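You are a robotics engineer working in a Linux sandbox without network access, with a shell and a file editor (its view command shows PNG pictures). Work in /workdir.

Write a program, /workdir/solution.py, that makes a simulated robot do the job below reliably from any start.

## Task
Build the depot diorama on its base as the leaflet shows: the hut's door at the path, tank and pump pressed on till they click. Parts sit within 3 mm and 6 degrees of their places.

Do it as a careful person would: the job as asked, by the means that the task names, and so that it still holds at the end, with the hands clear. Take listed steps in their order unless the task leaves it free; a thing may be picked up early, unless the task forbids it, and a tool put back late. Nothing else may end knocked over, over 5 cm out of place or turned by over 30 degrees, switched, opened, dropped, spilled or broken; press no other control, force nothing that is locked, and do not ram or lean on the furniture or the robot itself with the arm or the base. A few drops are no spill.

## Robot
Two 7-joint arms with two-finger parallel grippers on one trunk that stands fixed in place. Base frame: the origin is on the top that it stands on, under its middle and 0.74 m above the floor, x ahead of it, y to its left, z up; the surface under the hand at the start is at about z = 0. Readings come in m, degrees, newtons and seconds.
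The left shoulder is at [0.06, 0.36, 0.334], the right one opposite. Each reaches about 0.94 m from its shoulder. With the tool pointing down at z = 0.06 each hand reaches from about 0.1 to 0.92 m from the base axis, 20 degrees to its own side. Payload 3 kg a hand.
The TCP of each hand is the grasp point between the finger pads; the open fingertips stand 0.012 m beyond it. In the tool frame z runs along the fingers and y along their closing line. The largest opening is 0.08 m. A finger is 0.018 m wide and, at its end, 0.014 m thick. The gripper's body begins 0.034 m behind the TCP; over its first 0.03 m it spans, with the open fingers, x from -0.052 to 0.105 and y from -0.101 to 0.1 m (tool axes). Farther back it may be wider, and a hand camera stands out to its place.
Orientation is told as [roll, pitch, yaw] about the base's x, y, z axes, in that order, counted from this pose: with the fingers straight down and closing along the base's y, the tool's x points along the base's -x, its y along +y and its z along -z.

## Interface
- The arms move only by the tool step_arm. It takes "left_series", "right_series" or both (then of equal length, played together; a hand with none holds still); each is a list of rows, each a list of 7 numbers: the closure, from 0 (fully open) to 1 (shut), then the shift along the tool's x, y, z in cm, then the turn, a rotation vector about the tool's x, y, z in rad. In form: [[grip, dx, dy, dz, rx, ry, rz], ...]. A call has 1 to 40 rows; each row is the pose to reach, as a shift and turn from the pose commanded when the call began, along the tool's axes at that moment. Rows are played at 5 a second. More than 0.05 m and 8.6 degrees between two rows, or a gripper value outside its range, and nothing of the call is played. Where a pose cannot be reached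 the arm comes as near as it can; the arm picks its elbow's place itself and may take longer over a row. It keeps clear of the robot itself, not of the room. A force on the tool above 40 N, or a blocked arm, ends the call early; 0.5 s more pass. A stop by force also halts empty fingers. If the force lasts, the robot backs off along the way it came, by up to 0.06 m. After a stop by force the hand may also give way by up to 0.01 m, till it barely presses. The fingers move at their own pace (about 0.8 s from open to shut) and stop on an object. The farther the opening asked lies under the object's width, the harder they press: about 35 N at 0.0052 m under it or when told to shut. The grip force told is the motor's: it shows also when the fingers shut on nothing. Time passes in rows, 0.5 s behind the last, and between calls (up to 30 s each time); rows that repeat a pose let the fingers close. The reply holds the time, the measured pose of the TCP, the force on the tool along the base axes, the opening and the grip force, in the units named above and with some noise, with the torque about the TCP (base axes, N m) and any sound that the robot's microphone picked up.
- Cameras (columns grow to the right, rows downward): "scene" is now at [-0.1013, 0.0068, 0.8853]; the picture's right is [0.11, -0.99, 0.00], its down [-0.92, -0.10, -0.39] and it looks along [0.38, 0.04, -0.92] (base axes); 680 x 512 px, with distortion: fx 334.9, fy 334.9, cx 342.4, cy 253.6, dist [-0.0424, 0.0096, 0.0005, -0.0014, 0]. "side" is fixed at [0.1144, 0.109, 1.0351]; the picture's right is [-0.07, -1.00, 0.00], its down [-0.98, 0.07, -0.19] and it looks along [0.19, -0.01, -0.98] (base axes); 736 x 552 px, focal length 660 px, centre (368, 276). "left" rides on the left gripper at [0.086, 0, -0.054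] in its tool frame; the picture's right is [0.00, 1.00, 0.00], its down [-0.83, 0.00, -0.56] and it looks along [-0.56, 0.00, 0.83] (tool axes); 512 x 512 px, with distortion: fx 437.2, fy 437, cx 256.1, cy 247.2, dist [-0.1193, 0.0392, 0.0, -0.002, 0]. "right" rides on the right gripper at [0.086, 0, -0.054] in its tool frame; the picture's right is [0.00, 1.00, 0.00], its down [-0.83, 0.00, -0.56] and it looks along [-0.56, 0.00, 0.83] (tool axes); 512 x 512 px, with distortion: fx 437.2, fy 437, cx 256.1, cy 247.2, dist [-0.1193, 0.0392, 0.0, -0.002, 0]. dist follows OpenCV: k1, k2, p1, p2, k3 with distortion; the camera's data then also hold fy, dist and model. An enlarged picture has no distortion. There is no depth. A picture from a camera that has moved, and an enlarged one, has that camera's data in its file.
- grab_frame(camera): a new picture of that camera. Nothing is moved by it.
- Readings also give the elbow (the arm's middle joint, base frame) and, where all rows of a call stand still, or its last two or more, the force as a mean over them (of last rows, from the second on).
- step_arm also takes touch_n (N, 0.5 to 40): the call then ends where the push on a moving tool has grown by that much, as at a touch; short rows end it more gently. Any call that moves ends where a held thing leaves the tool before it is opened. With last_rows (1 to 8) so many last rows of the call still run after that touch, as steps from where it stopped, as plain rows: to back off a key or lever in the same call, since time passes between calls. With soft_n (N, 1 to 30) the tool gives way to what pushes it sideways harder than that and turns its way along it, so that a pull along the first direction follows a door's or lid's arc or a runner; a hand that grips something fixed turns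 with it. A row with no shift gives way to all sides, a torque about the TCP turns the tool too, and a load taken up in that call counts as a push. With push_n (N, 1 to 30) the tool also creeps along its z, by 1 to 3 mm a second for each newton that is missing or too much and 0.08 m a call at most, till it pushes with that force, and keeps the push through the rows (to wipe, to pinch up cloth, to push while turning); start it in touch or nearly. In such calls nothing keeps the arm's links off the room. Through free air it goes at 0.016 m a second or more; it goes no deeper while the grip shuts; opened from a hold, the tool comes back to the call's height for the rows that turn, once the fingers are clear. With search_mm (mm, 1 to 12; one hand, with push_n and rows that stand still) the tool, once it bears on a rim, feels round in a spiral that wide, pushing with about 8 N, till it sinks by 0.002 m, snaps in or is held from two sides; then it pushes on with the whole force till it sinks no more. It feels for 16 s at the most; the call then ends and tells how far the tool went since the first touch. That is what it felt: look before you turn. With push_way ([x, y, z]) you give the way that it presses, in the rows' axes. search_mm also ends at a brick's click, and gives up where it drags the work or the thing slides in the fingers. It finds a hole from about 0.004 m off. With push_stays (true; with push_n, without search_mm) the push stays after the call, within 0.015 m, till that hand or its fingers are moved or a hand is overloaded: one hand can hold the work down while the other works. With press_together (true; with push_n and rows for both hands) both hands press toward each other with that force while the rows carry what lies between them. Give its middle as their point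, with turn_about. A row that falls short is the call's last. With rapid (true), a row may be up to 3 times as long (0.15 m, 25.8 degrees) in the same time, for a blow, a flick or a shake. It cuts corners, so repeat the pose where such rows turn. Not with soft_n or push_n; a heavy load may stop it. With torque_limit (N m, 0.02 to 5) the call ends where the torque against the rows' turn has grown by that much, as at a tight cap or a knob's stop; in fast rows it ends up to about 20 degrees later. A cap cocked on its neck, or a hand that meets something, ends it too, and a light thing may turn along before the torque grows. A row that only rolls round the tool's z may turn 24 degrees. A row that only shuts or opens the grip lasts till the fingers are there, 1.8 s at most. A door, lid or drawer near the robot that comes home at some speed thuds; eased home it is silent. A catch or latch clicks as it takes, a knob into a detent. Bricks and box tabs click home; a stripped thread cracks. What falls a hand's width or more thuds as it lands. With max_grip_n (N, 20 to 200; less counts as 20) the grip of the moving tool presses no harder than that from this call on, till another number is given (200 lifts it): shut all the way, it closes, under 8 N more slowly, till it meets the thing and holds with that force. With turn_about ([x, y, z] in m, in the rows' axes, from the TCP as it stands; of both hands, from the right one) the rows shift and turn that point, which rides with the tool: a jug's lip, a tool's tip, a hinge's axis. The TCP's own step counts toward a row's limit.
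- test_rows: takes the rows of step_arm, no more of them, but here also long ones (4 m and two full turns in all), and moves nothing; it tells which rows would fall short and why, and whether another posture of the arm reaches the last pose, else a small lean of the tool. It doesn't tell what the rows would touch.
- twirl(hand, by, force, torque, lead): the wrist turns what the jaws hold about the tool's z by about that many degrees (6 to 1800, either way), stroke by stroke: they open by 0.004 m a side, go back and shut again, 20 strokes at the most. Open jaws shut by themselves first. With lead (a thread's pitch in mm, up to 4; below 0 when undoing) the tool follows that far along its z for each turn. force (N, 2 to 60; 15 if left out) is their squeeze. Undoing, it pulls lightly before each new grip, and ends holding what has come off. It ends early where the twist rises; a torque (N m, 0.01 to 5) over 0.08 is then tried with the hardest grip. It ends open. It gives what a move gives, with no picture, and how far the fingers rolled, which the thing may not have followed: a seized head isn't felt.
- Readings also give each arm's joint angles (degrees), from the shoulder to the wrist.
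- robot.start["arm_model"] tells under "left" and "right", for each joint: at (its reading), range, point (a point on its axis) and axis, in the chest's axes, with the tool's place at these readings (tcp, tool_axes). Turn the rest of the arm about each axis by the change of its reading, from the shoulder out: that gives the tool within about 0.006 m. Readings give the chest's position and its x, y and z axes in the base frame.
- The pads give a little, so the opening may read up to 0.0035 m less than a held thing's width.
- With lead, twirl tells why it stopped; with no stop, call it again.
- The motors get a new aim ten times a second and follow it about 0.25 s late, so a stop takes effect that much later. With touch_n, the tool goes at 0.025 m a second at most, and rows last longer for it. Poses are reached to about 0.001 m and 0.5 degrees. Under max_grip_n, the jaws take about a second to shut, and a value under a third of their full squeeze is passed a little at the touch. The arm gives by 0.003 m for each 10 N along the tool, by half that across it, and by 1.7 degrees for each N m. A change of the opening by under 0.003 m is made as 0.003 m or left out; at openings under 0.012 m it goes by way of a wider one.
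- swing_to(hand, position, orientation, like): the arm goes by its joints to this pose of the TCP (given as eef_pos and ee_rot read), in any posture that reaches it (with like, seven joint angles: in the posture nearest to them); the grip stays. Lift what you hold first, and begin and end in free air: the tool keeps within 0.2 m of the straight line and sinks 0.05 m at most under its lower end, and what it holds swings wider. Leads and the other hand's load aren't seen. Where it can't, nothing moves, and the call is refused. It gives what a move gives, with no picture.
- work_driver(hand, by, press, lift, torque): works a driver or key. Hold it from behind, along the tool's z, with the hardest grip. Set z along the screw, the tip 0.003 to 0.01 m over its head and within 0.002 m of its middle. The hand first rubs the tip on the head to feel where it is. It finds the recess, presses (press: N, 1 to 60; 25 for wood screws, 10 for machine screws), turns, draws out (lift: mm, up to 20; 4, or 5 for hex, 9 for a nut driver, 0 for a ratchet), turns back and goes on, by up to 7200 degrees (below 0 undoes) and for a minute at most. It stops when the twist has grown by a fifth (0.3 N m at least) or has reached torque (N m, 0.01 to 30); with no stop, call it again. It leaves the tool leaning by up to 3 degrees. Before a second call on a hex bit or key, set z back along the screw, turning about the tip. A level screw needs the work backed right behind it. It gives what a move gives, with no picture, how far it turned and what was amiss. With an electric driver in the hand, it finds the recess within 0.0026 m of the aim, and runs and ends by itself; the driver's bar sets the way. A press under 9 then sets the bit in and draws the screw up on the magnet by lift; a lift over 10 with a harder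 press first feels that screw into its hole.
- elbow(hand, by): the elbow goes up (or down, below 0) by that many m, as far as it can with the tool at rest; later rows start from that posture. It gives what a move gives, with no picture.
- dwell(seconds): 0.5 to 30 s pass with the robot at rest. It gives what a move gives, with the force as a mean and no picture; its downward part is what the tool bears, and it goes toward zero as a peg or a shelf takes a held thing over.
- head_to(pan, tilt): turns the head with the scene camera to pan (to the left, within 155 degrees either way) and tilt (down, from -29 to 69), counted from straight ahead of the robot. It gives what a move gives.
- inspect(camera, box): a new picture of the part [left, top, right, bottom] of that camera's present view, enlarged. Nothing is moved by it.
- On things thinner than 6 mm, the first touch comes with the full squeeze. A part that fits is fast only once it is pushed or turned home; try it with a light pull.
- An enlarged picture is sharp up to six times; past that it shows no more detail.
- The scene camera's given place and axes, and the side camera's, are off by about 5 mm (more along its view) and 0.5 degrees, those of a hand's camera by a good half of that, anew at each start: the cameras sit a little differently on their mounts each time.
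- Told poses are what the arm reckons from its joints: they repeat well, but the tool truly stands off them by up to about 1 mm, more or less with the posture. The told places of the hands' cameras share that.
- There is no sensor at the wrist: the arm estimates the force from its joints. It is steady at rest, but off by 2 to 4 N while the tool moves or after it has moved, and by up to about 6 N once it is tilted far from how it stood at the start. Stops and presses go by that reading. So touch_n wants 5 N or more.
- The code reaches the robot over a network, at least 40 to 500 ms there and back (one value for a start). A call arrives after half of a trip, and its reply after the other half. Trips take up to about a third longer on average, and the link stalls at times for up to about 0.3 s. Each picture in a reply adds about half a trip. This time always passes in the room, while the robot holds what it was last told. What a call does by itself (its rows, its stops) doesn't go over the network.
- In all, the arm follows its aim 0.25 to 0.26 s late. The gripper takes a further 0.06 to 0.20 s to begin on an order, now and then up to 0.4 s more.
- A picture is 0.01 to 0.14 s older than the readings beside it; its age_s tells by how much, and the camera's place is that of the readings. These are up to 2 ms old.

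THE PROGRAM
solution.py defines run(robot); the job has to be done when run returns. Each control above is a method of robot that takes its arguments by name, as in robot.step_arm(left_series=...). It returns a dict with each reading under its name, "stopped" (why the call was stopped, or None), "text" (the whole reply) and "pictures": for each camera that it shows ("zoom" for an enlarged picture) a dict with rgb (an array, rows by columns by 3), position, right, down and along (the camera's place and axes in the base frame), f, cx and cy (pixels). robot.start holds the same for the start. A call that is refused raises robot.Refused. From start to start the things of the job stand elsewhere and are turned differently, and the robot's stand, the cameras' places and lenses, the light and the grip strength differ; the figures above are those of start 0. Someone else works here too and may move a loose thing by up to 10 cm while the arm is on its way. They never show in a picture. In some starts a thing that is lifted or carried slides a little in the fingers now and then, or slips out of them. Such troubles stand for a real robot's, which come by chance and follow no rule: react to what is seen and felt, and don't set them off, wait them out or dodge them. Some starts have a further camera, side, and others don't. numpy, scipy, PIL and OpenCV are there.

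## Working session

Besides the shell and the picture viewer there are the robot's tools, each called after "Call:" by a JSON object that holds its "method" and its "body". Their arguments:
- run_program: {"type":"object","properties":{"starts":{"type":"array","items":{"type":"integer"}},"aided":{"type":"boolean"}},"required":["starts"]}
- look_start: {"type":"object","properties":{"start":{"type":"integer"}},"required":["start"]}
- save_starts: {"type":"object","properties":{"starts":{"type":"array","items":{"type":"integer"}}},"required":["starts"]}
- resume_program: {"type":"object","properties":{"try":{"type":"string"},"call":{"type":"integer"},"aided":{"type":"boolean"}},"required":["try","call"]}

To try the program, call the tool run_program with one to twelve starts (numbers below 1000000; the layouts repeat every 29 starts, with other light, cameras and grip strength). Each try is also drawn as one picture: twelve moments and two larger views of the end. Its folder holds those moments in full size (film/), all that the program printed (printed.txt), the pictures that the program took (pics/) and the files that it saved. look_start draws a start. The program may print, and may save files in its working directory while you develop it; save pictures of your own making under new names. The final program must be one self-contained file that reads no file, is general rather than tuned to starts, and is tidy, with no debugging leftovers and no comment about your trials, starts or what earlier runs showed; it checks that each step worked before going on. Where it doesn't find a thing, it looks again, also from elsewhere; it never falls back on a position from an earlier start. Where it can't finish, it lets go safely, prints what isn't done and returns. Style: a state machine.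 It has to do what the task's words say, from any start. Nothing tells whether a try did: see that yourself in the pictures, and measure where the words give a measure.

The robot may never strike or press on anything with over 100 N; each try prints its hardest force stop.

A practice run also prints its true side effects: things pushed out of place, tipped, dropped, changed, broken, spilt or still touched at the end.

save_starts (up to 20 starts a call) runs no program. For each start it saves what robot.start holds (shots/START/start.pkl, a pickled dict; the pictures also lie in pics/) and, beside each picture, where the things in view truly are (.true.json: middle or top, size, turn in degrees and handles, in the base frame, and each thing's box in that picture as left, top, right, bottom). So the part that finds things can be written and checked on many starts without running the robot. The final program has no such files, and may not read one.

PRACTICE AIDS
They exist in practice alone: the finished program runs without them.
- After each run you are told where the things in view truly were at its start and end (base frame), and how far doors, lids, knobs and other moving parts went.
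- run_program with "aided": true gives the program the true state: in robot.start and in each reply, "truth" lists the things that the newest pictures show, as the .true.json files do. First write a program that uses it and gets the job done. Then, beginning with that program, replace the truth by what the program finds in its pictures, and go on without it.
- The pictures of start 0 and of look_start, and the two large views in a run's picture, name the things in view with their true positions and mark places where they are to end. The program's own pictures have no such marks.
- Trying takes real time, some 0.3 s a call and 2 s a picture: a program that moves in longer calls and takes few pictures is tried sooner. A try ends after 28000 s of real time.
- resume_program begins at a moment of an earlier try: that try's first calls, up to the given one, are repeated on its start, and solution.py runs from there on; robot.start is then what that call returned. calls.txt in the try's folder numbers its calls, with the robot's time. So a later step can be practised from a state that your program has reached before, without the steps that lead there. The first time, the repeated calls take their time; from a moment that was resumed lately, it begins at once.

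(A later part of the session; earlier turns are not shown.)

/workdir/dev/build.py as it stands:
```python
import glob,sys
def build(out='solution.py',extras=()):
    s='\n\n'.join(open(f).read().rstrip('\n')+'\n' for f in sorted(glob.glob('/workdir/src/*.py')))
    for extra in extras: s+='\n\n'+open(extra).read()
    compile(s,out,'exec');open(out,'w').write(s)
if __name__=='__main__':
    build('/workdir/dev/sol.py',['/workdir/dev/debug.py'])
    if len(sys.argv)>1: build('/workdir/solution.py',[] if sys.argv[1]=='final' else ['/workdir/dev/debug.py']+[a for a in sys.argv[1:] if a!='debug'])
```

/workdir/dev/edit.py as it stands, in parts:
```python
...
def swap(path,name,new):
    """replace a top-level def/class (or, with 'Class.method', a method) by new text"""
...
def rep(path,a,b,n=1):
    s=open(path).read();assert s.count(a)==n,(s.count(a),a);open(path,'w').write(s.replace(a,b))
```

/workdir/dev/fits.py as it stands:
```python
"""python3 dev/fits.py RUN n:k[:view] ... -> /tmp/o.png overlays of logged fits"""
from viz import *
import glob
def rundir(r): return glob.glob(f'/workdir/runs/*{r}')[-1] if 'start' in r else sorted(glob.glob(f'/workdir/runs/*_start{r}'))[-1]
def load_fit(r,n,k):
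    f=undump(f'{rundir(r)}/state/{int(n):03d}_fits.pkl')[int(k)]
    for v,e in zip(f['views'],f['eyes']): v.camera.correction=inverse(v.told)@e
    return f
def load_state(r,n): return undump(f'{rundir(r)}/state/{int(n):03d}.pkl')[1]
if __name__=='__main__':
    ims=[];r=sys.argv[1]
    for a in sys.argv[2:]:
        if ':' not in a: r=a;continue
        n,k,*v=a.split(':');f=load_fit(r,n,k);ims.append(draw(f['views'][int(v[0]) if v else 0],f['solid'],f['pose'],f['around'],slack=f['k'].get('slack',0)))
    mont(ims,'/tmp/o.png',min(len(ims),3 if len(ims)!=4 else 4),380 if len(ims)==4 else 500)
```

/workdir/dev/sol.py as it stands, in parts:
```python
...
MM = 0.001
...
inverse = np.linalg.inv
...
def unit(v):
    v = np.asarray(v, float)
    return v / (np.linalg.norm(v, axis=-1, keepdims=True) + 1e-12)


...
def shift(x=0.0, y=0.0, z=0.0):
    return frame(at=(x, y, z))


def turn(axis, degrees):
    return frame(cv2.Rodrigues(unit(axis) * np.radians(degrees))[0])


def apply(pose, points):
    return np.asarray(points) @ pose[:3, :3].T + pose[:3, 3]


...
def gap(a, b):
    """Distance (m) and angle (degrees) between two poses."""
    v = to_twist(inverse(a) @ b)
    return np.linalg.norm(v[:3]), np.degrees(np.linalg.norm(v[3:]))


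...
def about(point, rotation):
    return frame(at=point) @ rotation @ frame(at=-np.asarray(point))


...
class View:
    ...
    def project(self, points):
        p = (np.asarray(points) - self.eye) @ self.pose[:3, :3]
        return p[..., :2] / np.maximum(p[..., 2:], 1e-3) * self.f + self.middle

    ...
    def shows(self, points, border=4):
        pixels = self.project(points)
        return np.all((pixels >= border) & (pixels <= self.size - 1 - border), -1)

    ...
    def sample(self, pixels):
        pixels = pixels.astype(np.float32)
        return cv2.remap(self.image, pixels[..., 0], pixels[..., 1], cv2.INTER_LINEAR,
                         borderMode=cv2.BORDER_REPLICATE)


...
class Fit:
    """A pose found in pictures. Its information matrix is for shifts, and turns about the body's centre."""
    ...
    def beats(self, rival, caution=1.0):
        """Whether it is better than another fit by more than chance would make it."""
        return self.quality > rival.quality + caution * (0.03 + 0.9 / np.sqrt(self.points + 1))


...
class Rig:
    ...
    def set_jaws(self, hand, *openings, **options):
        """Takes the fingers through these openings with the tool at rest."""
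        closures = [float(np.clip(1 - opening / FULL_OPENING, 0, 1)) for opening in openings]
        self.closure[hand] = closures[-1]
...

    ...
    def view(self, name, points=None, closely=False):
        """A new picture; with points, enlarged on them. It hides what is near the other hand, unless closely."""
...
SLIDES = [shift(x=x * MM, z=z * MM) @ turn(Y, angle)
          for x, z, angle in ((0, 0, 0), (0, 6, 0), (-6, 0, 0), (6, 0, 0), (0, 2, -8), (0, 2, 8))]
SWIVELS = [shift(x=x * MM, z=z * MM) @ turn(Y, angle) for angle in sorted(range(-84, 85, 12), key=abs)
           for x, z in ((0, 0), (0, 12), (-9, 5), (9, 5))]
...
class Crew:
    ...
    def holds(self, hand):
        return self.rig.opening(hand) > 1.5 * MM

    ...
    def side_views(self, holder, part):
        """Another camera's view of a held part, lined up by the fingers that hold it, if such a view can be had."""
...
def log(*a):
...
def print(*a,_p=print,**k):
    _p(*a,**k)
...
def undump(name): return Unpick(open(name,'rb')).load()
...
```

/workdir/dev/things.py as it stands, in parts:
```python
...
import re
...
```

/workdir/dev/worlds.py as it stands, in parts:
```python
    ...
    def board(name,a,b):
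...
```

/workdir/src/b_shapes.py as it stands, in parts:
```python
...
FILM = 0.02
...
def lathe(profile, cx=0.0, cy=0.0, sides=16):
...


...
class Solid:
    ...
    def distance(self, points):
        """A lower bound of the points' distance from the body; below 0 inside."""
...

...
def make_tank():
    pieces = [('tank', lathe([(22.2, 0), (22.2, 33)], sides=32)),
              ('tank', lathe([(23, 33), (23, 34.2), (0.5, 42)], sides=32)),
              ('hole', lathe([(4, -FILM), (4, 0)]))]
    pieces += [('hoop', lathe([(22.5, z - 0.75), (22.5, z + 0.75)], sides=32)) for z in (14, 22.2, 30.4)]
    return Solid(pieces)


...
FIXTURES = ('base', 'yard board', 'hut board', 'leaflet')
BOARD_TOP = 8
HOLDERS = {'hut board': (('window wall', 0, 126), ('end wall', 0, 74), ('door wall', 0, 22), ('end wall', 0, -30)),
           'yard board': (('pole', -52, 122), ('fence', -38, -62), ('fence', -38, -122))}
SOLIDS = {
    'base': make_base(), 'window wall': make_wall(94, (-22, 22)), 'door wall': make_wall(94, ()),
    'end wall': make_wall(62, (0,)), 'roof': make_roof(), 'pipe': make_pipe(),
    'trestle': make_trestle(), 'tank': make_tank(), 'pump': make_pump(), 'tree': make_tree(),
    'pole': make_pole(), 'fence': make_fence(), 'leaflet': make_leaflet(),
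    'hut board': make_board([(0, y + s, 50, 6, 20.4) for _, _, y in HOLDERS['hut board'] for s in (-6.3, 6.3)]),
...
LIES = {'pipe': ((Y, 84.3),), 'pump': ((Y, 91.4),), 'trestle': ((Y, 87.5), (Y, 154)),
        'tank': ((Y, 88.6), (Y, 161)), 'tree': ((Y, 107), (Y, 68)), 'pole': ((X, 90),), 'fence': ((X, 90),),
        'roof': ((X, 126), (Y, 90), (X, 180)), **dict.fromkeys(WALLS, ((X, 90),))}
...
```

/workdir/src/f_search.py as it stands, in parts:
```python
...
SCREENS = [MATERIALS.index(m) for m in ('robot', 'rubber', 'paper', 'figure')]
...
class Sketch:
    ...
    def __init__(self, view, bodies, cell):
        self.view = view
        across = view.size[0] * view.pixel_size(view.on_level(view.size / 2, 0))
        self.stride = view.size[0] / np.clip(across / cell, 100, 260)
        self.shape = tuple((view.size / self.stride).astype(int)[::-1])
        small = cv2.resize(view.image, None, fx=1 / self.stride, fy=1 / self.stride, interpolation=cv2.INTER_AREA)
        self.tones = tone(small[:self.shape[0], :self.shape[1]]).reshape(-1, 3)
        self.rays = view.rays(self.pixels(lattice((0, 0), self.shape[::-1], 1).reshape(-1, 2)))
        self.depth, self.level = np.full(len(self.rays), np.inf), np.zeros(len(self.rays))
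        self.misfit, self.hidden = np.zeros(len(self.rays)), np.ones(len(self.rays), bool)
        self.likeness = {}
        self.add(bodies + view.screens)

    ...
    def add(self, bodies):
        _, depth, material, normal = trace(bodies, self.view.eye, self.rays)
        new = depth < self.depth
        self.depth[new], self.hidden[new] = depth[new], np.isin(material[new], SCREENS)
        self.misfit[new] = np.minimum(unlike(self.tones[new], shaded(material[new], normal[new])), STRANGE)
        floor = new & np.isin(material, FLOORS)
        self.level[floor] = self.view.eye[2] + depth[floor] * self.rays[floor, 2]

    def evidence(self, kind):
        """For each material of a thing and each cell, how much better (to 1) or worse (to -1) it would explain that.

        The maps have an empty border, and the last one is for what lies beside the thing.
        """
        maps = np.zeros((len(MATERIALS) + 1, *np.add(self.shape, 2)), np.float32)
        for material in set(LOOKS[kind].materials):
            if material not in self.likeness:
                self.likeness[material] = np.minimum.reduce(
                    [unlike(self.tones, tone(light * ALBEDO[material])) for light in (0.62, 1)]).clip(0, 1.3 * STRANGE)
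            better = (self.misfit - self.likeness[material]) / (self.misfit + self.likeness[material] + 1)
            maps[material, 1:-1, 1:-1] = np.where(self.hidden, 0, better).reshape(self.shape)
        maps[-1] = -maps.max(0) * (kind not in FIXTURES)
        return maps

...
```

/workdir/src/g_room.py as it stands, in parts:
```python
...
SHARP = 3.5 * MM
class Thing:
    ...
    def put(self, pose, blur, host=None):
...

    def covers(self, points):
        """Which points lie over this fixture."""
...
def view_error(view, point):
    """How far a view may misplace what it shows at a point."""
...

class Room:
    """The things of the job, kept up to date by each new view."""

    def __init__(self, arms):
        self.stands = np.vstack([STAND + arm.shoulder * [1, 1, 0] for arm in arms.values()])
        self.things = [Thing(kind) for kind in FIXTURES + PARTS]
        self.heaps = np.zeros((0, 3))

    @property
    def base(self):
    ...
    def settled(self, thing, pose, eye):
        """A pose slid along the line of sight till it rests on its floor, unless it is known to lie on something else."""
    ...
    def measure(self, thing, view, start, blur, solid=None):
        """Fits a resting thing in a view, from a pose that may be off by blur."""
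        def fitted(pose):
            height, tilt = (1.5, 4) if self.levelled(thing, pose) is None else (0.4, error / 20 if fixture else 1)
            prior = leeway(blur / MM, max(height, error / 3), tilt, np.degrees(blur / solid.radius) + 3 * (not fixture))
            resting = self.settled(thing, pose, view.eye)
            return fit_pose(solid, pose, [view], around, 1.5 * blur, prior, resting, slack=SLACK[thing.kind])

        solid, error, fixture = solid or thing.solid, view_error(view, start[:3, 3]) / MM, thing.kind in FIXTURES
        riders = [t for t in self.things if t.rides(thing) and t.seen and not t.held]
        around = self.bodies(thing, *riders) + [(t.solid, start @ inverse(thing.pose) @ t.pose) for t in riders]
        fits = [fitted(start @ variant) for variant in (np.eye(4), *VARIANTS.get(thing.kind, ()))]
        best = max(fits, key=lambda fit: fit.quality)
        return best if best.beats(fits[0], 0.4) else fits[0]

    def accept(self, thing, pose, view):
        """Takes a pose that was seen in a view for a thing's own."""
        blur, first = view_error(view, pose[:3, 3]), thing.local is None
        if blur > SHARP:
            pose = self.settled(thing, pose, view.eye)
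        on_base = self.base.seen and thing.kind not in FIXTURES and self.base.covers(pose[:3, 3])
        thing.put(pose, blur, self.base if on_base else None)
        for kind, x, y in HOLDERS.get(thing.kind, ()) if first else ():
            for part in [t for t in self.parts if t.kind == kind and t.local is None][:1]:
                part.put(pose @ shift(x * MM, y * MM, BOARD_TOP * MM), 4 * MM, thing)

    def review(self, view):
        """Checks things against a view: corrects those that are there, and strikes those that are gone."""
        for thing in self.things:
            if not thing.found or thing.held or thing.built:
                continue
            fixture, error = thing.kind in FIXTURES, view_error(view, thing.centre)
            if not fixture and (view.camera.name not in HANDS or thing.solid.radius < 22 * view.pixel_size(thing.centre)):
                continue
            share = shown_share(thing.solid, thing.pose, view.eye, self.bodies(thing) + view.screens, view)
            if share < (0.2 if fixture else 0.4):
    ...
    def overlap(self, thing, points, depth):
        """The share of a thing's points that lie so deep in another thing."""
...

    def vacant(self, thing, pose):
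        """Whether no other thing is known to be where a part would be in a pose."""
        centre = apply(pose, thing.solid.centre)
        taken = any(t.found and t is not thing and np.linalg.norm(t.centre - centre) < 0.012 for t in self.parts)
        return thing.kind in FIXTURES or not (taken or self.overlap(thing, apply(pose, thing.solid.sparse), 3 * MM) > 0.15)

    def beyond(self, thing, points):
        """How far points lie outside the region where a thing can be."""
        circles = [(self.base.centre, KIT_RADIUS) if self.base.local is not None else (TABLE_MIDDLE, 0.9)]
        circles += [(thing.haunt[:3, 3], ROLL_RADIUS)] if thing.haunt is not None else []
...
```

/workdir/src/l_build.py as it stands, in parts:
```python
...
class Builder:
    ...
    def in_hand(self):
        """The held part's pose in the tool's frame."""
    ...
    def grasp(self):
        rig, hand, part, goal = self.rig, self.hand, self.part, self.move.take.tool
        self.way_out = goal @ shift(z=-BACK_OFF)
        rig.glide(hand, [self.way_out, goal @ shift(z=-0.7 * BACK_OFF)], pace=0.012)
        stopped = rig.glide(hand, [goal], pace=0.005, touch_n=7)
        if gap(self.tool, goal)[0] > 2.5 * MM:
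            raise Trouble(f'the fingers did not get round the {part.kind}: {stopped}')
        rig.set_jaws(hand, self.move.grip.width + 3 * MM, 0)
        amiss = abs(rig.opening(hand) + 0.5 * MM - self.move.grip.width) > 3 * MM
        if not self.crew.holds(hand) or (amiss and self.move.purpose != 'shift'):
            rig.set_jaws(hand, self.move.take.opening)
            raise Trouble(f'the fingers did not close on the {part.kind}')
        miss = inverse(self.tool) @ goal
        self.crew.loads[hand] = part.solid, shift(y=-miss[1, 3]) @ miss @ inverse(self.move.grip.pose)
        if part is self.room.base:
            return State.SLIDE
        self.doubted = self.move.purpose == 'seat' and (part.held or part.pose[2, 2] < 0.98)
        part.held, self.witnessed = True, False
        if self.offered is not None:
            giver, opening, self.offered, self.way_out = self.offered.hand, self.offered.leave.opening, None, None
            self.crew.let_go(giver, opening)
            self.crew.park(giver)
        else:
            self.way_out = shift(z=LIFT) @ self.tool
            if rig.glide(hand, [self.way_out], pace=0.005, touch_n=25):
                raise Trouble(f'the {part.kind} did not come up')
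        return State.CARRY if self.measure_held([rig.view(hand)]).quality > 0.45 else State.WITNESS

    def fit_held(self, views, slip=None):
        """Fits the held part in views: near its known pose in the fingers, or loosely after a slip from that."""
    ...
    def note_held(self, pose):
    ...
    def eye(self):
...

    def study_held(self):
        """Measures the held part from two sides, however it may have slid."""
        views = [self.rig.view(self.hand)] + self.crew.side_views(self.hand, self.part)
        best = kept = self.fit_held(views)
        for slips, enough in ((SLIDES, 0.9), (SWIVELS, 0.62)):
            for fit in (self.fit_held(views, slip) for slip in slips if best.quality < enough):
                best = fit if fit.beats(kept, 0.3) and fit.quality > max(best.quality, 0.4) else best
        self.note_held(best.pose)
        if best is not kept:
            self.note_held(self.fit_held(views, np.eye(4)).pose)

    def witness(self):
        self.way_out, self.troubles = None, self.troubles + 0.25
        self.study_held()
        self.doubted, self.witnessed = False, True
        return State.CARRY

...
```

```bash
cd /workdir && cat src/i_plan.py
```

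```text
# ------------------------------------------------- grips and how to use them

NEVER = np.inf
# Where a part can be gripped: point (mm), closing line, width (mm), and the costs to seat it and to offer it so.
HOLDS = {
    **{kind: [((0, 0, 42), Y, 5, 0, NEVER), ((0, 0, 49), Y, 5, 0.4, NEVER), ((half - 18, 0, 46), Y, 5, 1.5, NEVER),
              ((half - 8, 0, 40), Y, 5, NEVER, 0), ((half - 11, 0, 28), Z, 56, NEVER, 1)]
       for kind, half in zip(WALLS, (47, 31, 47))},
    'base': [((HUT[0] + 50, HUT[1] - 34, 56), line, 14, 0, NEVER) for line in (X, Y)],
    'roof': [((0, 0, 40), Y, 22, 0, NEVER), ((0, 0, 45), X, 22, 0.2, NEVER), ((0, 0, 49.5), X, 22, 1, NEVER),
             ((0, 0, -2), Y, 61, NEVER, 1)],
    'pipe': [((0, 0, 23), Y, 10, 0, NEVER), ((0, 0, 20), Y, 10, 0.1, NEVER), ((0, 0, 17), Y, 10, 0.3, NEVER),
             ((0, 0, 11), Y, 10, NEVER, 0), ((0, 0, 4), Y, 10, NEVER, 1), ((0, 0, 35), Y, 16.4, 0.7, NEVER),
             ((0, 0, 20.5), Z, 41, NEVER, NEVER)],
    'trestle': [((0, 0, 78), Y, 46, 0, NEVER), ((13, 0, 79), Y, 46, 0.5, NEVER), ((17, 0, 55), Y, 39.8, 3, 1),
                ((17, 0, 35), Y, 39.8, NEVER, 0), ((17, 0, 12), Y, 39.8, NEVER, 0.3)],
    'tank': [((0, 0, 21), Y, 45, 0, NEVER), ((0, 0, 31), Y, 46, 0.6, NEVER), ((0, 0, 6), Y, 45, NEVER, 0)],
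    'pump': [((0, 0, 21), Y, 17.3, 0, NEVER), ((0, 0, 15), Y, 17.3, 0.3, 0), ((0, 0, 31), Y, 18.8, 0.3, NEVER),
             ((0, 0, 37), Y, 18.8, 0.8, NEVER), ((0, 0, 46), Y, 15.6, NEVER, NEVER), ((0, 0, 3), Y, 20.4, NEVER, 0.5),
             ((0, 0, 25.5), Z, 51, NEVER, NEVER)],
    'tree': [((0, 0, 99.5), Y, 21.6, 0, 0.5), ((0, 0, 27), Y, 9.8, 1, 0), ((0, 0, 12), Y, 9.8, NEVER, 0.5)],
    'pole': [((0, 0, 119), Y, 7, 0, NEVER), ((0, 0, 100), Y, 7.2, 0.5, NEVER), ((0, 0, 70), Y, 7.4, 0.3, 0)],
    'fence': [((0, 0, 37), Y, 4.8, 0, NEVER), ((0, 0, 42), Y, 4.8, 0.3, NEVER), ((12, 0, 38), Y, 4.8, 0.5, NEVER),
              ((28, 0, 40), Y, 6, 1.5, 0), ((0, 0, 38), X, 74, 2, NEVER), ((0, 0, 24), X, 74, NEVER, 0.3),
              ((14, 0, 32.5), Z, 29, NEVER, 0.8)],
}
STEADY = ('roof', 'tank', 'pump', 'trestle')
# The ways in which a part may be put down to be gripped anew, with their costs.
RESTS = {kind: [(*lies[0], 1)] * (kind not in ('roof', 'tank')) + [(Y, 0, 0 if kind in STEADY else 10)]
         for kind, lies in LIES.items()}
FINGERTIP = np.array([(side * x, 0, z) for side in (-1, 1) for x, z in ((9, -6), (9, 9), (6.5, 12.3))]) * MM
TIP_LENGTH = FINGERTIP[:, 2].max()
MEETING, ALOFT = (0.38, 0, 0.3), 0.2
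FAIR_COST, MOST_COST = 4.5, 22
ELBOW_ROOM = 0.2
CAUTIONS = (1, 0.75, 0.5)


def symmetries(kind, step):
    return np.array([turn(Z, yaw) for yaw in range(0, 360, 360 // FOLDS[kind] if FOLDS[kind] else step)])


def alike(tool, rival):
    return np.all(np.less(gap(tool, rival), (0.008, 12)))


def lean_cost(tools):
    """A cost for tools that lean; near the table also for a slanting closing line and a camera that hangs low."""
    lean = np.degrees(np.arccos(np.clip(-tools[..., 2, 2], -1, 1)))
    roll = np.degrees(np.arcsin(np.minimum(np.abs(tools[..., 2, 1]), 1)))
    lowest = (tools[..., 2, :3] @ HAND_CORNERS.T).min(-1) + tools[..., 2, 3]
    low = lean / 90 + (lean / 60) ** 3 + (roll / 14) ** 2 + 0.6 * np.maximum(-tools[..., 2, 0], 0)
    return np.where(tools[..., 2, 3] > ALOFT, np.where(lean > 115, np.inf, (lean / 90) ** 2),
                    np.where((lean > 82) | (roll > 33) | (lowest < 4 * MM), np.inf, low))


def sides(skin, margin, behind):
    """How far points in the tool's frame stand out to either finger, between the pads or so far behind them."""
    x, y, z = skin.T
    y = y[(np.abs(x) < 9 * MM + margin) & (np.abs(y) < 0.055) & (z < 12 * MM + margin) & (z > -6 * MM - behind)]
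    return np.array([-y.min(initial=0), y.max(initial=0)])


class Grip:
    """The tool's pose on a part, the width between its pads, and the width that its fingers have to pass."""

    def __init__(self, solid, pose):
        skin = apply(inverse(pose), solid.skin)
        self.pose, self.width, self.girth = pose, 2 * sides(skin, 0, 0).max(), 2 * sides(skin, 3 * MM, 1).max()
        self.lopsided = np.ptp(sides(skin, 0, 0))
        shanks = hand_boxes(self.width, self.width)[[-5, -4, -2, -1]]
        self.possible = self.girth < FULL_OPENING - 4 * MM and box_gap(HAND_BOXES, skin) > 3 * MM and box_gap(shanks, skin) > 0


class Stop:
    """The hand where it takes or leaves a part, with its postures there, backed off empty, and lifted with the part."""

    def __init__(self, tool, opening, postures, cost):
        self.tool, self.opening, self.cost = tool, opening, cost
        self.posture, self.empty, self.laden = postures


class Move:
    """One hand takes a part and brings it to a goal: its seat, the other hand, or a rest on the table."""

    def __init__(self, purpose, hand, grip, take, leave, goal, cost):
        self.purpose, self.hand, self.grip, self.cost = purpose, hand, grip, cost
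        self.take, self.leave, self.goal = take, leave, goal


class Goals:
    """Poses that a part may be brought to for one purpose, their costs, and from how high it is lowered there."""

    def __init__(self, purpose, lift, choices):
        self.purpose, self.lift, self.spurned = purpose, lift, []
        self.costs = np.array([cost for cost, _ in choices], float)
        self.poses = np.reshape([pose for _, pose in choices], (-1, 4, 4))

    def strike(self, pose):
        self.costs[np.all(self.poses == pose, (1, 2))] = np.inf

    def spurns(self, grip):
        return any(alike(grip, spurned) for spurned in self.spurned)


class Planner:
    """Chooses the hand and the grip that bring a part to its seat, by way of a rest if need be."""

    def __init__(self, rig, room, part, step, barred, offer=None, ignored=(), caution=1.0):
        """barred lists (hand, tool) that have failed; offer is the move by which a hand holds the part out.

        caution scales the margins that the arm and the hand keep.
        """
        self.rig, self.room, self.part, self.step, self.barred, self.caution = rig, room, part, step, barred, caution
        self.rooms, self.stops = {}, {}
        if offer is None:
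            self.obstacles = Obstacles(room, (part, *ignored))
            self.spaces = {hand: Space(rig, hand, self.obstacles, PARK[other(hand)]) for hand in HANDS}
        else:
            self.obstacles = Obstacles(room, (part,), [apply(offer.leave.tool, hand_skin(offer.grip.width, offer.leave.opening))])
            self.spaces = {other(offer.hand): Space(rig, other(offer.hand), self.obstacles, offer.leave.posture)}

    def grips(self, pose, goals):
        """(least cost of the move, cost, the part's pose once gripped, tool on it, width) for a part that lies so."""
        kind, found = self.part.kind, []
        poses = pose @ symmetries(kind, 15)
        lying = abs(pose[2, 2]) < 0.5 and pose[2, 3] < ALOFT
        if lying and not FOLDS[kind]:
            poses = poses @ turn(Z, np.degrees(np.arctan2(pose[2, 1], pose[2, 0])))
        pliant = (lying and not FOLDS[kind]) or (kind == 'roof' and not self.part.held)
        for point, line, width, to_seat, to_offer in HOLDS[kind]:
            cost = {'seat': to_seat, 'offer': to_offer, 'rest': min(to_seat, to_offer, 2)}[goals.purpose]
            point, along = np.multiply(point, MM), X if line is Z else -Z
            square = frame(np.c_[np.cross(line, along), line, along])
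            gripped, extras = self.squeezed(poses, point, line) if pliant else (poses, 0)
            flips = () if cost is NEVER else (0, 180) if point[0] or line is Z else (0,)
            tilts = [0] if line is Z and not FOLDS[kind] else np.arange(-180, 180, 7.5)
            for tilt, flip in itertools.product(tilts, flips):
                grip = shift(*point) @ turn(line, tilt) @ square @ turn(Z, flip) @ shift(z=-3 * MM)
                costs = cost + extras + lean_cost(gripped @ grip)
                later = (lean_cost(goals.poses @ grip) + goals.costs).min(initial=np.inf)
                found += [(c + later, c, p, grip, width * MM) for c, p in zip(costs, gripped) if c + later < np.inf]
        return sorted(found, key=lambda option: option[0])

    def rough_grips(self, pose):
        """Like grips, but across the part anywhere and from any side: such a grip only serves to shift it."""
        solid, found = self.part.solid, []
        x, y = pose[:2, np.linalg.norm(pose[:2, :3], axis=0).argmax()]
        middle = shift(*apply(pose, solid.centre)) @ turn(Z, np.degrees(np.arctan2(y, x)))
        yaws, asides = range(0, 360, 90 if self.part.kind in FLAT else 15), np.linspace(-0.75, 0.75, 13) * solid.radius
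        for yaw, aside, tilt in itertools.product(yaws, asides, (-26, -20, -12, 0, 12, 24, 35, 44)):
            tool = middle @ turn(Z, yaw) @ frame(DOWN, aside * X) @ turn(Y, tilt) @ shift(z=-3 * MM)
            grip = Grip(solid, inverse(pose) @ tool)
            cost = lean_cost(tool) + (grip.girth - grip.width + grip.lopsided) / (2 * MM) + abs(aside) / 0.02
            found += [(cost, cost, pose, grip.pose, grip.width)] * bool(grip.width > 4 * MM and grip.lopsided < 8 * MM)
        return sorted(found, key=lambda option: option[0])

    def squeezed(self, poses, point, line):
        """The poses into which closing fingers can turn a part that lies loose, and their costs."""
        axis, pivot = poses[0, :3, 2], apply(poses[0], point)
        if line is Z:
            return about(pivot, swing_onto(axis, axis * [1, 1, 0])) @ poses, 5 * abs(axis[2])
        skews = np.array([0, -12, 12, -24, 24, -36, 36])
        costs = (skews / 16) ** 2 + np.abs(skews) * self.part.solid.radius
        return np.vstack([about(pivot, turn(Z, skew)) @ poses for skew in skews]), np.repeat(costs, len(poses))

    def off_floor(self, tool, width):
        """A tool slid up along its pads till the fingertips clear the floor, or None if they would miss the part."""
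        tips = apply(tool, np.vstack([FINGERTIP + (0, side * (width / 2 + y), 0) for side in (-1, 1) for y in (0, 0.018)]))
        up = unit(Z - tool[2, 1] * tool[:3, 1])
        rise = max((self.room.level(tips) + 1.3 * MM - tips[:, 2]).max(), 0) / up[2]
        overlap = ((FINGERTIP - 3 * MM * Z) @ tool[:3, :3].T @ -up).max() - rise
        return shift(*up * rise) @ tool if overlap > 0.8 * MM else None

    def hand_room(self, tool, grip, lift):
        """The opening with which the hand fits in at a pose, and a cost for the tightness; or None."""
        corners, least = apply(tool, HAND_CORNERS), 4 * MM * self.caution
        body = min((corners[:, 2] - self.room.level(corners)).min(), self.obstacles.to_wall(corners).min())
        if body < least:
            return None
        near = self.obstacles.near(apply(tool, -0.07 * Z), 0.17)
        near = apply(inverse(tool), near[near[:, 2] > self.room.level(tool[:3, 3]) + 0.8 * MM])
        swept = np.array([[0, 0, -BACK_OFF], [0, 0, 0]])
        for share in (0, 0.5, 1) if tool[2, 2] > -0.99 else (0,):
            body = body > least and min(body, box_gap(HAND_BOXES + swept, near - tool[2, :3] * lift * share))
        for play in (6 * MM, 4 * MM, 2.5 * MM, 1.3 * MM) if body > least else ():
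            opening = min(grip.girth + 2 * play, FULL_OPENING)
            fingers = hand_boxes(grip.width, opening)[len(HAND_BOXES):] + swept
            if box_gap(fingers, near, 3 * MM) > min(0.6 * play, 2 * MM) * self.caution:
                return opening, 120 * max(0.016 - body, 0) + max(3 * MM / play - 0.7, 0)
        return None

    def stop(self, hand, tool, grip, lift):
        """How a hand would stand at a pose, or None if it can't."""
        key, lift = (tool.round(4).tobytes(), self.caution), lift - LIFT * (1 - self.caution)
        if np.linalg.norm(apply(tool, -TOOL_LENGTH * Z) - self.rig.arms[hand].shoulder) > 0.8:
            return None
        if key not in self.rooms:
            self.rooms[key] = self.hand_room(tool, grip, lift)
        if (hand, key) not in self.stops:
            self.stops[hand, key] = self.rooms[key] and self.stand(hand, tool, lift, *self.rooms[key])
        return self.stops[hand, key]

    def stand(self, hand, tool, lift, opening, tightness):
        """The stop at a pose in the easiest posture from which the arm can back off and lift, or None."""
        space, shares = self.spaces[hand], np.linspace(0.25, 1, 4)
        failures = sum(h == hand and alike(t, tool) for h, t in self.barred)
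        for posture, cost in list(zip(*space.postures(tool, least=0.012 * self.caution)))[:12:int(3 * self.caution)]:
            empty = space.arm.follow(posture, [tool @ shift(z=-BACK_OFF * share) for share in shares])
            laden = space.arm.follow(posture, [shift(z=lift * share) @ tool for share in shares])
            if empty is not None and laden is not None and space.gaps(np.r_[empty, laden])[0].min() > 0.012 * self.caution:
                cost += tightness + 2 * failures + 6 * max(0.2 - space.arm.spare(np.r_[empty, laden]).min(), 0)
                return Stop(tool, opening, (posture, empty[-1], laden[-1]), cost)
        return None

    def best_leave(self, hand, grip, goals, bound=np.inf):
        """(cost, stop, goal) of the cheapest of the goals that a hand can reach with a grip."""
        best = bound, None, None
        tools = goals.poses @ grip.pose
        costs = lean_cost(tools) + goals.costs
        for k in np.argsort(costs, kind='stable')[:40]:
            stop = self.stop(hand, tools[k], grip, goals.lift) if costs[k] + 0.25 < best[0] else None
            if stop and costs[k] + stop.cost < best[0]:
                best = costs[k] + stop.cost, stop, goals.poses[k]
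        return best

    def best_move(self, pose, goals, bound, hands=HANDS):
        """The cheapest move of the part from a pose to one of the goals, or None if none is under the bound."""
        best, options = None, self.rough_grips(pose) if goals.purpose == 'shift' else self.grips(pose, goals)
        for least, cost, gripped, grip, width in options[:1500]:
            if least + 0.6 >= bound:
                break
            tool = self.off_floor(gripped @ grip, width)
            grip = None if tool is None else Grip(self.part.solid, inverse(gripped) @ tool)
            if grip is None or not grip.possible or goals.spurns(grip.pose):
                continue
            if abs(grip.width - width) > max(1.3 * MM, 3 * SLACK[self.part.kind]):
                continue
            before = Grip(self.part.solid, inverse(pose) @ tool)
            before.width = grip.width
            for hand in sorted(self.spaces.keys() & hands):
                take = self.stop(hand, tool, before, LIFT)
                if take and least + take.cost + 0.25 < bound:
                    more, leave, goal = self.best_leave(hand, grip, goals, bound - cost - take.cost)
                    if leave:
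                        bound = cost + take.cost + more
                        best = Move(goals.purpose, hand, grip, take, leave, goal, bound)
        return best

    def open_places(self, *shunned):
        """(cost, place, level) of open places on the table or a board, away from shunned points."""
        solid, middle = self.part.solid, self.room.base.centre[1]
        spots = lattice((0.12, middle - 0.55), (0.56, middle + 0.45), 0.02).reshape(-1, 2) @ np.eye(2, 3)
        levels = self.room.level(spots[:, None] + lathe([(solid.radius + 0.015, 0)], sides=8))
        tall = self.obstacles.points[self.obstacles.points[:, 2] > 0.011]
        room = cKDTree(tall[:, :2]).query(spots[:, :2])[0]
        reaches = np.array([np.linalg.norm((spots - s.arm.shoulder)[:, :2], axis=1) for s in self.spaces.values()])
        costs = 20 * np.maximum(0.13 - room, 0) + 6 * np.maximum(np.abs(reaches - 0.48) - 0.14, 0).sum(0)
        costs[(np.ptp(levels, axis=1) > 0) | (room < 0.7 * solid.radius + 0.015)] = np.inf
        for point in shunned:
            costs[np.linalg.norm(spots - point, axis=1) < ELBOW_ROOM] = np.inf
        for _ in range(4):
            k = costs.argmin()
            if costs[k] < np.inf:
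                yield costs[k], spots[k], levels[k, 0]
            costs[np.linalg.norm(spots - spots[k], axis=1) < 0.12] = np.inf

    def rests(self, *shunned):
        """The part lying or standing in an open place."""
        kind = self.part.kind
        ways = [(cost, turn(Z, yaw) @ turn(axis, angle) @ roll) for axis, angle, cost in RESTS[kind]
                for roll in (symmetries(kind, 90) if angle else [np.eye(4)]) for yaw in range(0, 360, 45)]
        return Goals('rest', LIFT, [(cost + more, set_on(self.part.solid, way, place, level))
                                    for cost, place, level in self.open_places(*shunned) for more, way in ways])

    def shifts(self, pose):
        """The part in an open place, tilted as in a pose."""
        attitude = frame(pose[:3, :3])
        return Goals('shift', LIFT, [(cost, set_on(self.part.solid, turn(Z, yaw) @ attitude, place, level + MM))
                                     for cost, place, level in self.open_places() for yaw in range(0, 360, 45)])

    def seats(self):
        """The part on its seat in each turn that looks alike, and short of it for a grip that leaves no room."""
        seat, depth = self.room.named(self.step.support).pose @ self.step.seat, self.step.depth
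        return Goals('seat', depth + LIFT, [(cost, shift(z=depth * short) @ seat @ copy)
                                            for short, cost in ((0, 0), (0.25, 2), (0.5, 3))
                                            for copy in symmetries(self.part.kind, 30)])

    def offers(self, giver):
        """The part in the air between the arms, with its top toward the hand that is to take it."""
        lean = X if giver == 'left' else -X
        return Goals('offer', LIFT, [((tilt / 90) ** 2, shift(*MEETING) @ turn(lean, tilt) @ turn(Z, yaw) @ shift(*-self.part.solid.centre))
                                     for tilt in (15, 45, 75) for yaw in range(0, 360, 90 if FOLDS[self.part.kind] else 45)])

    def takeover(self, offer, bound):
        """The cheapest move by which the other hand seats a part that is held out, or None."""
        after = Planner(self.rig, self.room, self.part, self.step, self.barred, offer, caution=self.caution)
        return after.best_move(offer.goal, self.seats(), bound)

    def handover(self, pose, bound):
        """The cheapest move that holds the part out so that the other hand can seat it, or None."""
        best = None
        for giver in HANDS:
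            offers, taker = self.offers(giver), self.rig.arms[other(giver)]
            near = np.linalg.norm(self.seats().poses[0, :2, 3] - taker.shoulder[:2]) < 0.85
            for attempt in range(8 * near):
                move = self.best_move(pose, offers, bound - 1, [giver])
                if move is None:
                    break
                then = self.takeover(move, bound - move.cost)
                if then:
                    move.cost += then.cost
                    best, bound = move, move.cost
                    break
                offers.strike(move.goal)
                offers.spurned += [move.grip.pose] * (attempt > 1)
        return best

    def onward(self, pose, bound):
        """The move that seats the part from a pose, or hands it over if that is easier; or None."""
        direct = self.best_move(pose, self.seats(), min(bound, 3 * FAIR_COST))
        if len(self.spaces) < 2 or (direct and direct.cost < FAIR_COST):
            return direct
        return self.handover(pose, direct.cost if direct else bound) or direct

    def by_way_of(self, goals, rival=None):
        """A move to one of the goals from which the part goes on more easily than by a rival move, else that one."""
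        fallback, bound = rival, rival.cost if rival else MOST_COST + FAIR_COST
        for _ in range(4):
            move = self.best_move(self.part.pose, goals, bound - FAIR_COST)
            if move is None or self.onward(move.goal, bound - move.cost):
                return move or fallback
            fallback = fallback or move
            goals.strike(move.goal)
        return fallback

    def plan(self):
        """The next move for the part, or None."""
        best = self.onward(self.part.pose, MOST_COST)
        if len(self.spaces) < 2 or (best and best.cost < 2 * FAIR_COST):
            return best
        return self.by_way_of(self.rests(), best)

    def shifting(self):
        """The move that takes the part as it lies to an open place, or None."""
        return self.by_way_of(self.shifts(self.part.pose))

    def clearing(self):
        """A loose neighbour that keeps the hands from the part, and the move that stands it aside; or None."""
        for thing in self.room.parts:
            near = thing.found and np.linalg.norm(thing.centre - self.part.centre) < ELBOW_ROOM
            if not near or thing is self.part or thing.built or thing.kind not in STEADY:
                continue
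            if Planner(self.rig, self.room, self.part, self.step, self.barred, None, [thing], self.caution).plan():
                mover = Planner(self.rig, self.room, thing, self.step, self.barred, caution=self.caution)
                rests = mover.rests(self.part.centre)
                rests.costs += 5 * (rests.poses[:, 2, 2] < 0.9)
                move = mover.best_move(thing.pose, rests, MOST_COST)
                if move:
                    return thing, move
        return None

    def delivery(self, planned, grip):
        """The move for a part as it truly sits in the hand: as planned if it can be, else the next best; or None."""
        hand = planned.hand
        kept, offers = lambda: Goals(planned.purpose, LIFT, [(0, planned.goal)]), lambda: self.offers(hand)
        choices = {'seat': (self.seats, offers), 'offer': (offers,), None: ()}.get(planned.purpose, (kept,))
        choices += (self.rests, lambda: self.shifts(frame(DOWN) @ inverse(grip.pose)))
        for make, caution in itertools.product(choices, CAUTIONS):
            goals, self.caution = make(), caution
            goals.costs += 1.5 * np.any(goals.poses != planned.goal, (1, 2))
            for _ in range(6):
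                cost, leave, goal = self.best_leave(hand, grip, goals)
                move = Move(goals.purpose, hand, grip, planned.take, leave, goal, cost)
                if leave and (goals.purpose != 'offer' or self.takeover(move, MOST_COST)):
                    return move
                goals.strike(goal)
        return None

    def stroking(self, purpose, strokes, leans):
        """The cheapest move that sets shut fingertips on a point and takes them along a way; or None.

        strokes lists (cost, point, way), and leans lists (cost, degrees).
        """
        tries = [(cost + more, shift(*point) @ turn(Z, yaw) @ turn(Y, lean) @ frame(DOWN, TIP_LENGTH * Z), way)
                 for cost, point, way in strokes for more, lean in leans for yaw in range(0, 360, 30)]
        best, bound, shut = None, np.inf, Grip(self.part.solid, shift(x=1))
        for (cost, tool, way), hand in itertools.product(cheapest(tries, 6000), HANDS):
            if cost + 0.5 > bound:
                break
            stops = (self.stop(hand, shift(*way * share) @ tool, shut, LIFT) for share in (0, 0.5, 1))
            stops = list(itertools.takewhile(bool, stops))
            if len(stops) == 3 and cost + max(stop.cost for stop in stops) < bound:
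                bound = cost + max(stop.cost for stop in stops)
                best = Move(purpose, hand, shut, stops[0], stops[-1], shift(*way) @ self.part.pose, bound)
        return best

    def pressing(self):
        """The move that sets shut fingertips on top of the part, or None."""
        top = apply(self.part.pose, self.part.solid.high[2] * Z)
        return self.stroking('press', [(0, top, np.zeros(3))], [(lean / 5, lean) for lean in (0, 15, 30)])

    def crowding(self, place):
        """How much the things round a place hem a hand in."""
        points = self.obstacles.near(place, 0.25)
        points = points[points[:, 2] > self.room.level(place) + 0.012] - place
        free = np.linalg.norm(points[:, :2], axis=1) - 0.6 * np.minimum(points[:, 2], 0.12)
        sectors = (np.arctan2(points[:, 1], points[:, 0]) * 4 / np.pi).round() % 8
        gaps = [free[sectors == k].min(initial=1) for k in range(8)] + [self.obstacles.to_wall(place) - 0.07] * 3
        return sum((max(0.11 - room, 0) / 0.05) ** 2 for room in gaps)

    def ways_free(self, skin):
        """Straight ways along which the part, with its skin where it is, can slide without meeting anything."""
        skin = skin + 2 * MM * Z
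        least = self.room.overlap(self.part, skin, 0) + 0.002
        for heading in lathe([(1, 0)], sides=24):
            for length in np.arange(0.005, 0.07, 0.005):
                if self.room.overlap(self.part, skin + heading * length, 0) > least:
                    break
                if length > 0.018:
                    yield heading * length

    def dragging(self):
        """The move by which the fingertips drag the part, as it lies, to where it has more room; or None."""
        skin, centre = apply(self.part.pose, self.part.solid.skin), self.part.centre
        around = cKDTree(skin[:, :2]).query_ball_point(skin[:, :2], 5 * MM)
        tops = skin[skin[:, 2] > [skin[near, 2].max() - 2.5 * MM for near in around]]
        tops = tops[np.unique(np.round(tops / 0.02), axis=0, return_index=True)[1]]
        ways = [(self.crowding(centre + way), way) for way in self.ways_free(skin)]
        strokes = [(cost + 30 * np.linalg.norm((top - centre - unit(way) * 0.01)[:2]), top, way)
                   for cost, way in cheapest(ways, 40) for top in tops]
        return self.stroking('drag', strokes, [(abs(lean) / 20, lean) for lean in (0, 20, -20, 35, 50)])
```

```bash
cd /workdir && python3 dev/lg.py 27 84-96 | grep "end wall q=0.[6-9]\|^\[\|!!" | cut -c1-100; cd dev; python3 things.py 27 78,86,93,94,95,96 'end wall'; cat edit.py; sed -n 1,22p ../src/b_shapes.py
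```

```text
[84] CARRY window wall call=200 t=397 cpu=93
[85] EYE window wall call=203 t=402 cpu=94
[86] WITNESS window wall call=204 t=402 cpu=94
[87] CARRY window wall call=210 t=409 cpu=95
[88] EYE window wall call=216 t=420 cpu=95
[89] AIM window wall call=217 t=420 cpu=95
[90] INSERT window wall call=221 t=424 cpu=96
[91] RELEASE window wall call=226 t=434 cpu=96
[92] CHECK window wall call=228 t=439 cpu=96
[93] CHOOSE window wall call=229 t=439 cpu=96
[94] LOCATE call=229 t=439 cpu=96
 fit#44 fitted end wall q=0.90 n=32 d=[-16.79 -13.5 23.57] [0.02 -0.02 -3.84]
!! Could not see the part and the base from near by: the end wall is not where it was seen.
[95] RECOVER end wall call=240 t=454 cpu=100
[96] LOCATE end wall call=240 t=454 cpu=100
 fit#49 fitted end wall q=0.83 n=5 d=[-17.65 -16.36 21.03] [0.18 0.01 -0.31]
 fit#52 fitted end wall q=0.95 n=31 d=[-17.02 -15.83 22.13] [-0.05 -0.03 -4.15]
 fit#54 fitted end wall q=0.90 n=17 d=[-21.16 -13.42 21.23] [0.32 -0.84 -3.91]
 fit#61 fitted end wall q=0.60 n=133 d=[3.87 -2.11 -0.09] [0.49 4.99 -2.93]
-- 78 CARRY
  end wall    None   
  end wall    [437. 593.  52.] tilt0 yaw-4 blur1.0 skb base 
-- 86 WITNESS
  end wall    None   
  end wall    [437. 593.  52.] tilt0 yaw-4 blur1.0 skb base 
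-- 93 CHOOSE
  end wall    None   
  end wall    [437. 593.  52.] tilt0 yaw-4 blur1.0 skb base 
-- 94 LOCATE
  end wall    None   
  end wall    [437. 593.  52.] tilt0 yaw-4 blur1.0 skb base 
-- 95 RECOVER
  end wall    None   <
  end wall    [436. 593.  51.] tilt0 yaw-4 blur1.0 skb base 
-- 96 LOCATE
  end wall    None   <
  end wall    [436. 593.  51.] tilt0 yaw-4 blur1.0 skb base 
import re
def swap(path,name,new):
    """replace a top-level def/class (or, with 'Class.method', a method) by new text"""
    s=open(path).read()
    if '.' in name:
        c,m=name.split('.');a=re.search(rf'^class {c}\b',s,re.M).start()
        k=re.compile(rf'^(    @\w+\n)?    def {m}\(',re.M).search(s,a);e=re.compile(r'^(?:    def |    @|\S)',re.M).search(s,k.end())
    else:
        k=re.search(rf'^(def|class) {name}\b',s,re.M);e=re.compile(r'^\S',re.M).search(s,k.end())
    end=e.start() if e else len(s);old=s[k.start():end];tail=old[len(old.rstrip('\n')):]
    open(path,'w').write(s[:k.start()]+(new.strip('\n')+tail if new.strip() else '')+s[end:])
def rep(path,a,b,n=1):
    s=open(path).read();assert s.count(a)==n,(s.count(a),a);open(path,'w').write(s.replace(a,b))
# ------------------------------------------------------ solid models (in mm)

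# Colour of a face that looks up, on a scale where the bare table is 128 grey.
PAINT = {
    'table': (128, 128, 128), 'ground': (114, 96, 70), 'grass': (68, 83, 49),
    'stone': (114, 110, 104), 'post': (56, 45, 33), 'plinth': (50, 39, 31),
    'hole': (21, 13, 8), 'steel': (116, 113, 111), 'board': (57, 71, 89),
    'holder': (96, 77, 50), 'wall': (142, 132, 104), 'frame': (160, 157, 153),
    'glass': (35, 40, 43), 'door': (42, 63, 42), 'tile': (96, 47, 38),
    'gable': (130, 118, 89), 'brick': (94, 62, 46), 'iron': (33, 33, 34),
    'timber': (69, 55, 41), 'tank': (71, 99, 120), 'hoop': (34, 37, 40),
    'red': (118, 42, 38), 'cream': (166, 158, 144), 'picket': (146, 142, 135),
    'fir': (33, 49, 29), 'bark': (53, 44, 36), 'foot': (90, 86, 78),
    'paper': (180, 175, 170), 'figure': (86, 73, 52), 'rubber': (44, 44, 45), 'robot': (150, 150, 152),
}
MATERIALS = list(PAINT)
ALBEDO = np.array([PAINT[m] for m in MATERIALS], float)
FILM = 0.02


def block(x, y, z):
    return np.array(list(itertools.product(x, y, z)), float)
```

```bash
cd /workdir && cp -r src bak/src_025 && cat > dev/tmp0.py <<'E'
from edit import *
S='/workdir/src/'
rep(S+'b_shapes.py',"'hoop': (34, 37, 40),","'hoop': (34, 37, 40), 'bore': (14, 24, 32),")
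rep(S+'b_shapes.py',"""              ('hole', lathe([(4, -FILM), (4, 0)]))]
    pieces += [('hoop'""","""              ('bore', lathe([(4, -FILM), (4, 0)]))]
    pieces += [('hoop'""")
rep(S+'b_shapes.py',"((Y, 88.6), (Y, 161))","((Y, 88.6), (Y, 161), (Y, 180))")
rep(S+'f_search.py',"""        self.misfit, self.hidden = np.zeros(len(self.rays)), np.ones(len(self.rays), bool)
        self.likeness = {}
""","""        self.misfit, self.hidden = np.zeros(len(self.rays)), np.ones(len(self.rays), bool)
        self.material, self.likeness = np.full(len(self.rays), -1), {}
""")
rep(S+'f_search.py',"""        self.depth[new], self.hidden[new] = depth[new], np.isin(material[new], SCREENS)
""","""        self.depth[new], self.material[new] = depth[new], material[new]
        self.hidden[new] = np.isin(material[new], SCREENS)
""")
rep(S+'f_search.py',"""            maps[material, 1:-1, 1:-1] = np.where(self.hidden, 0, better).reshape(self.shape)
""","""            explained = (self.material == material) & (better > 0)
            maps[material, 1:-1, 1:-1] = np.where(self.hidden | explained, 0, better).reshape(self.shape)
""")
rep(S+'g_room.py',"""class Room:
""",'''def wrong_end(pose, view):
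    """Whether a view shows the other end of the tank than a pose would: only its bottom has a dark bore."""
    sight = unit(apply(inverse(pose), view.eye))[2]
    rings = np.array([lathe([(radius, 35 * (sight > 0))], sides=16) for radius in (1, 4, 7, 14)]) * MM
    light = view.sample(view.project(apply(pose, rings))).mean(-1)
    plain = light[:-1].min() > 0.6 * light[-1].min()
    return abs(sight) > 0.5 and view.shows(apply(pose, rings)).all() and plain != (sight > 0)


class Room:
''')
rep(S+'g_room.py',"""        best = max(fits, key=lambda fit: fit.quality)
        return best if best.beats(fits[0], 0.4) else fits[0]
""","""        best = max(fits, key=lambda fit: fit.quality)
        if thing.kind == 'tank' and wrong_end(best.pose, view):
            return Fit(start)
        return best if best.beats(fits[0], 0.4) else fits[0]
""")
swap(S+'g_room.py','Room.accept','''
    def accept(self, thing, pose, view):
        """Takes a pose that was seen in a view for a thing's own."""
        blur, first = view_error(view, pose[:3, 3]), thing.local is None
        if blur > SHARP:
            pose = self.settled(thing, pose, view.eye)
        on_base = self.base.seen and thing.kind not in FIXTURES and self.base.covers(pose[:3, 3])
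        thing.put(pose, blur, self.base if on_base else None)
        if first:
            self.stock(thing)

    def stock(self, board):
        """Takes parts that haven't been seen from near by to stand in their holders on a board."""
        for kind, x, y in HOLDERS.get(board.kind, ()):
            pose = board.pose @ shift(x * MM, y * MM, BOARD_TOP * MM)
            twins = [t for t in self.parts if t.kind == kind and t.host is not board]
            if not any(t.known and gap(t.pose, pose)[0] < 0.015 for t in twins):
                for part in [t for t in twins if t.haunt is None][:1]:
                    part.put(pose, 4 * MM, board)
''')
swap(S+'g_room.py','Room.vacant','''
    def vacant(self, thing, pose):
        """Whether no other thing is known to be where a part would be in a pose."""
        centre, points = apply(pose, thing.solid.centre), apply(pose, thing.solid.sparse)
        taken = any(np.linalg.norm(t.centre - centre) < 0.012
                    or (t.solid.distance(apply(inverse(t.pose), points)) < 3 * MM).mean() > 0.7
                    for t in self.parts if t.found and t is not thing)
        return thing.kind in FIXTURES or not (taken or self.overlap(thing, points, 3 * MM) > 0.15)
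''')
rep(S+'l_build.py',"""        if not self.crew.holds(hand) or (amiss and self.move.purpose != 'shift'):
            rig.set_jaws(hand, self.move.take.opening)
""","""        if not self.crew.holds(hand) or (amiss and self.move.purpose != 'shift'):
            part.seen = part.known = part.held or self.crew.holds(hand)
            rig.set_jaws(hand, self.move.take.opening)
""")
swap(S+'l_build.py','Builder.study_held','''
    def study_held(self):
        """Measures the held part from two sides, however it may have slid, and whichever end it was taken by."""
        views = [self.rig.view(self.hand)] + self.crew.side_views(self.hand, self.part)
        best = kept = self.fit_held(views)
        for slips, enough in ((SLIDES, 0.9), (SWIVELS, 0.62)):
            for fit in (self.fit_held(views, slip) for slip in slips if best.quality < enough):
                best = fit if fit.beats(kept, 0.3) and fit.quality > max(best.quality, 0.4) else best
        self.note_held(best.pose)
        upended = self.fit_held(views, about(apply(self.in_hand, self.part.solid.centre), turn(self.in_hand[:3, 0], 180)))
        if upended.beats(best) and upended.quality > 0.6:
            best = upended
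            self.note_held(best.pose)
        if best is not kept:
            self.note_held(self.fit_held(views, np.eye(4)).pose)
''')
E
cd dev && python3 tmp0.py && python3 build.py && cat > t_flip.py <<'E'
"""flip test on logged witness views; hole test on logged tank fits"""
from fits import *
import re,os
for d in sorted(glob.glob('/workdir/runs/02[045]_*')):
    L=open(d+'/log.txt').read();r=os.path.basename(d);out=[]
    for n,kind in re.findall(r'\[(\d+)\] WITNESS (.*) call',L)[:14]:
        try: F=undump(f'{d}/state/{int(n):03d}_fits.pkl')
        except Exception: continue
        k=[i for i,f in enumerate(F) if f['solid'] is SOLIDS[kind]]
        if not k: continue
        b=load_state(r,int(n)+1)
        if not b.crew.loads[b.hand]: continue
        v=load_fit(r,n,k[0])['views'];a=b.fit_held(v,np.eye(4))
        u=b.fit_held(v,about(apply(b.in_hand,b.part.solid.centre),turn(b.in_hand[:3,0],180)))
        out.append(f"{kind[:4]}{n} {a.quality:.2f}/{u.quality:.2f}"+('***' if u.beats(a) and u.quality>.6 else '') if u.quality>a.quality-.15 else '.')
    print(r,*out,flush=True)
E
timeout 550 python3 t_flip.py
```

```text
020_start11 end 38 0.67/0.56 . . . .
020_start12 . . . . . . . . . .
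020_start13 end 21 0.69/0.57 . . .
020_start2 . . . . . .
020_start4 . . wind155 0.50/0.36 . . . .
020_start6 end 21 0.63/0.53 . . . . .
024_start16 end 25 0.71/0.59 . . . . . .
024_start17 end 21 0.75/0.62 . . . . .
024_start18 . pipe66 0.48/0.37 . . . . . . . . . . . .
024_start19 . . . . . . .
024_start20 end 21 0.72/0.60 . . . . . .
024_start21 wind10 0.64/0.51 . . . . . . .
025_start22 . . . . . .
025_start23 . . . . . . .
025_start24 end 25 0.69/0.57 door50 0.73/0.70 . tank102 0.43/0.81*** tank105 0.65/0.86*** tank114 0.64/0.72*** tank122 0.67/0.71 tank130 0.67/0.69 tank138 0.67/0.71 tank146 0.66/0.71 tank154 0.67/0.71 tank162 0.68/0.76*** . .
025_start25 . end 28 0.56/0.51 end 42 0.63/0.56 . . . . . . .
025_start26 . . . . . .
025_start27 wind77 0.52/0.41 wind86 0.69/0.59 . . .
025_start28 door47 0.73/0.67 . . . . . .
```

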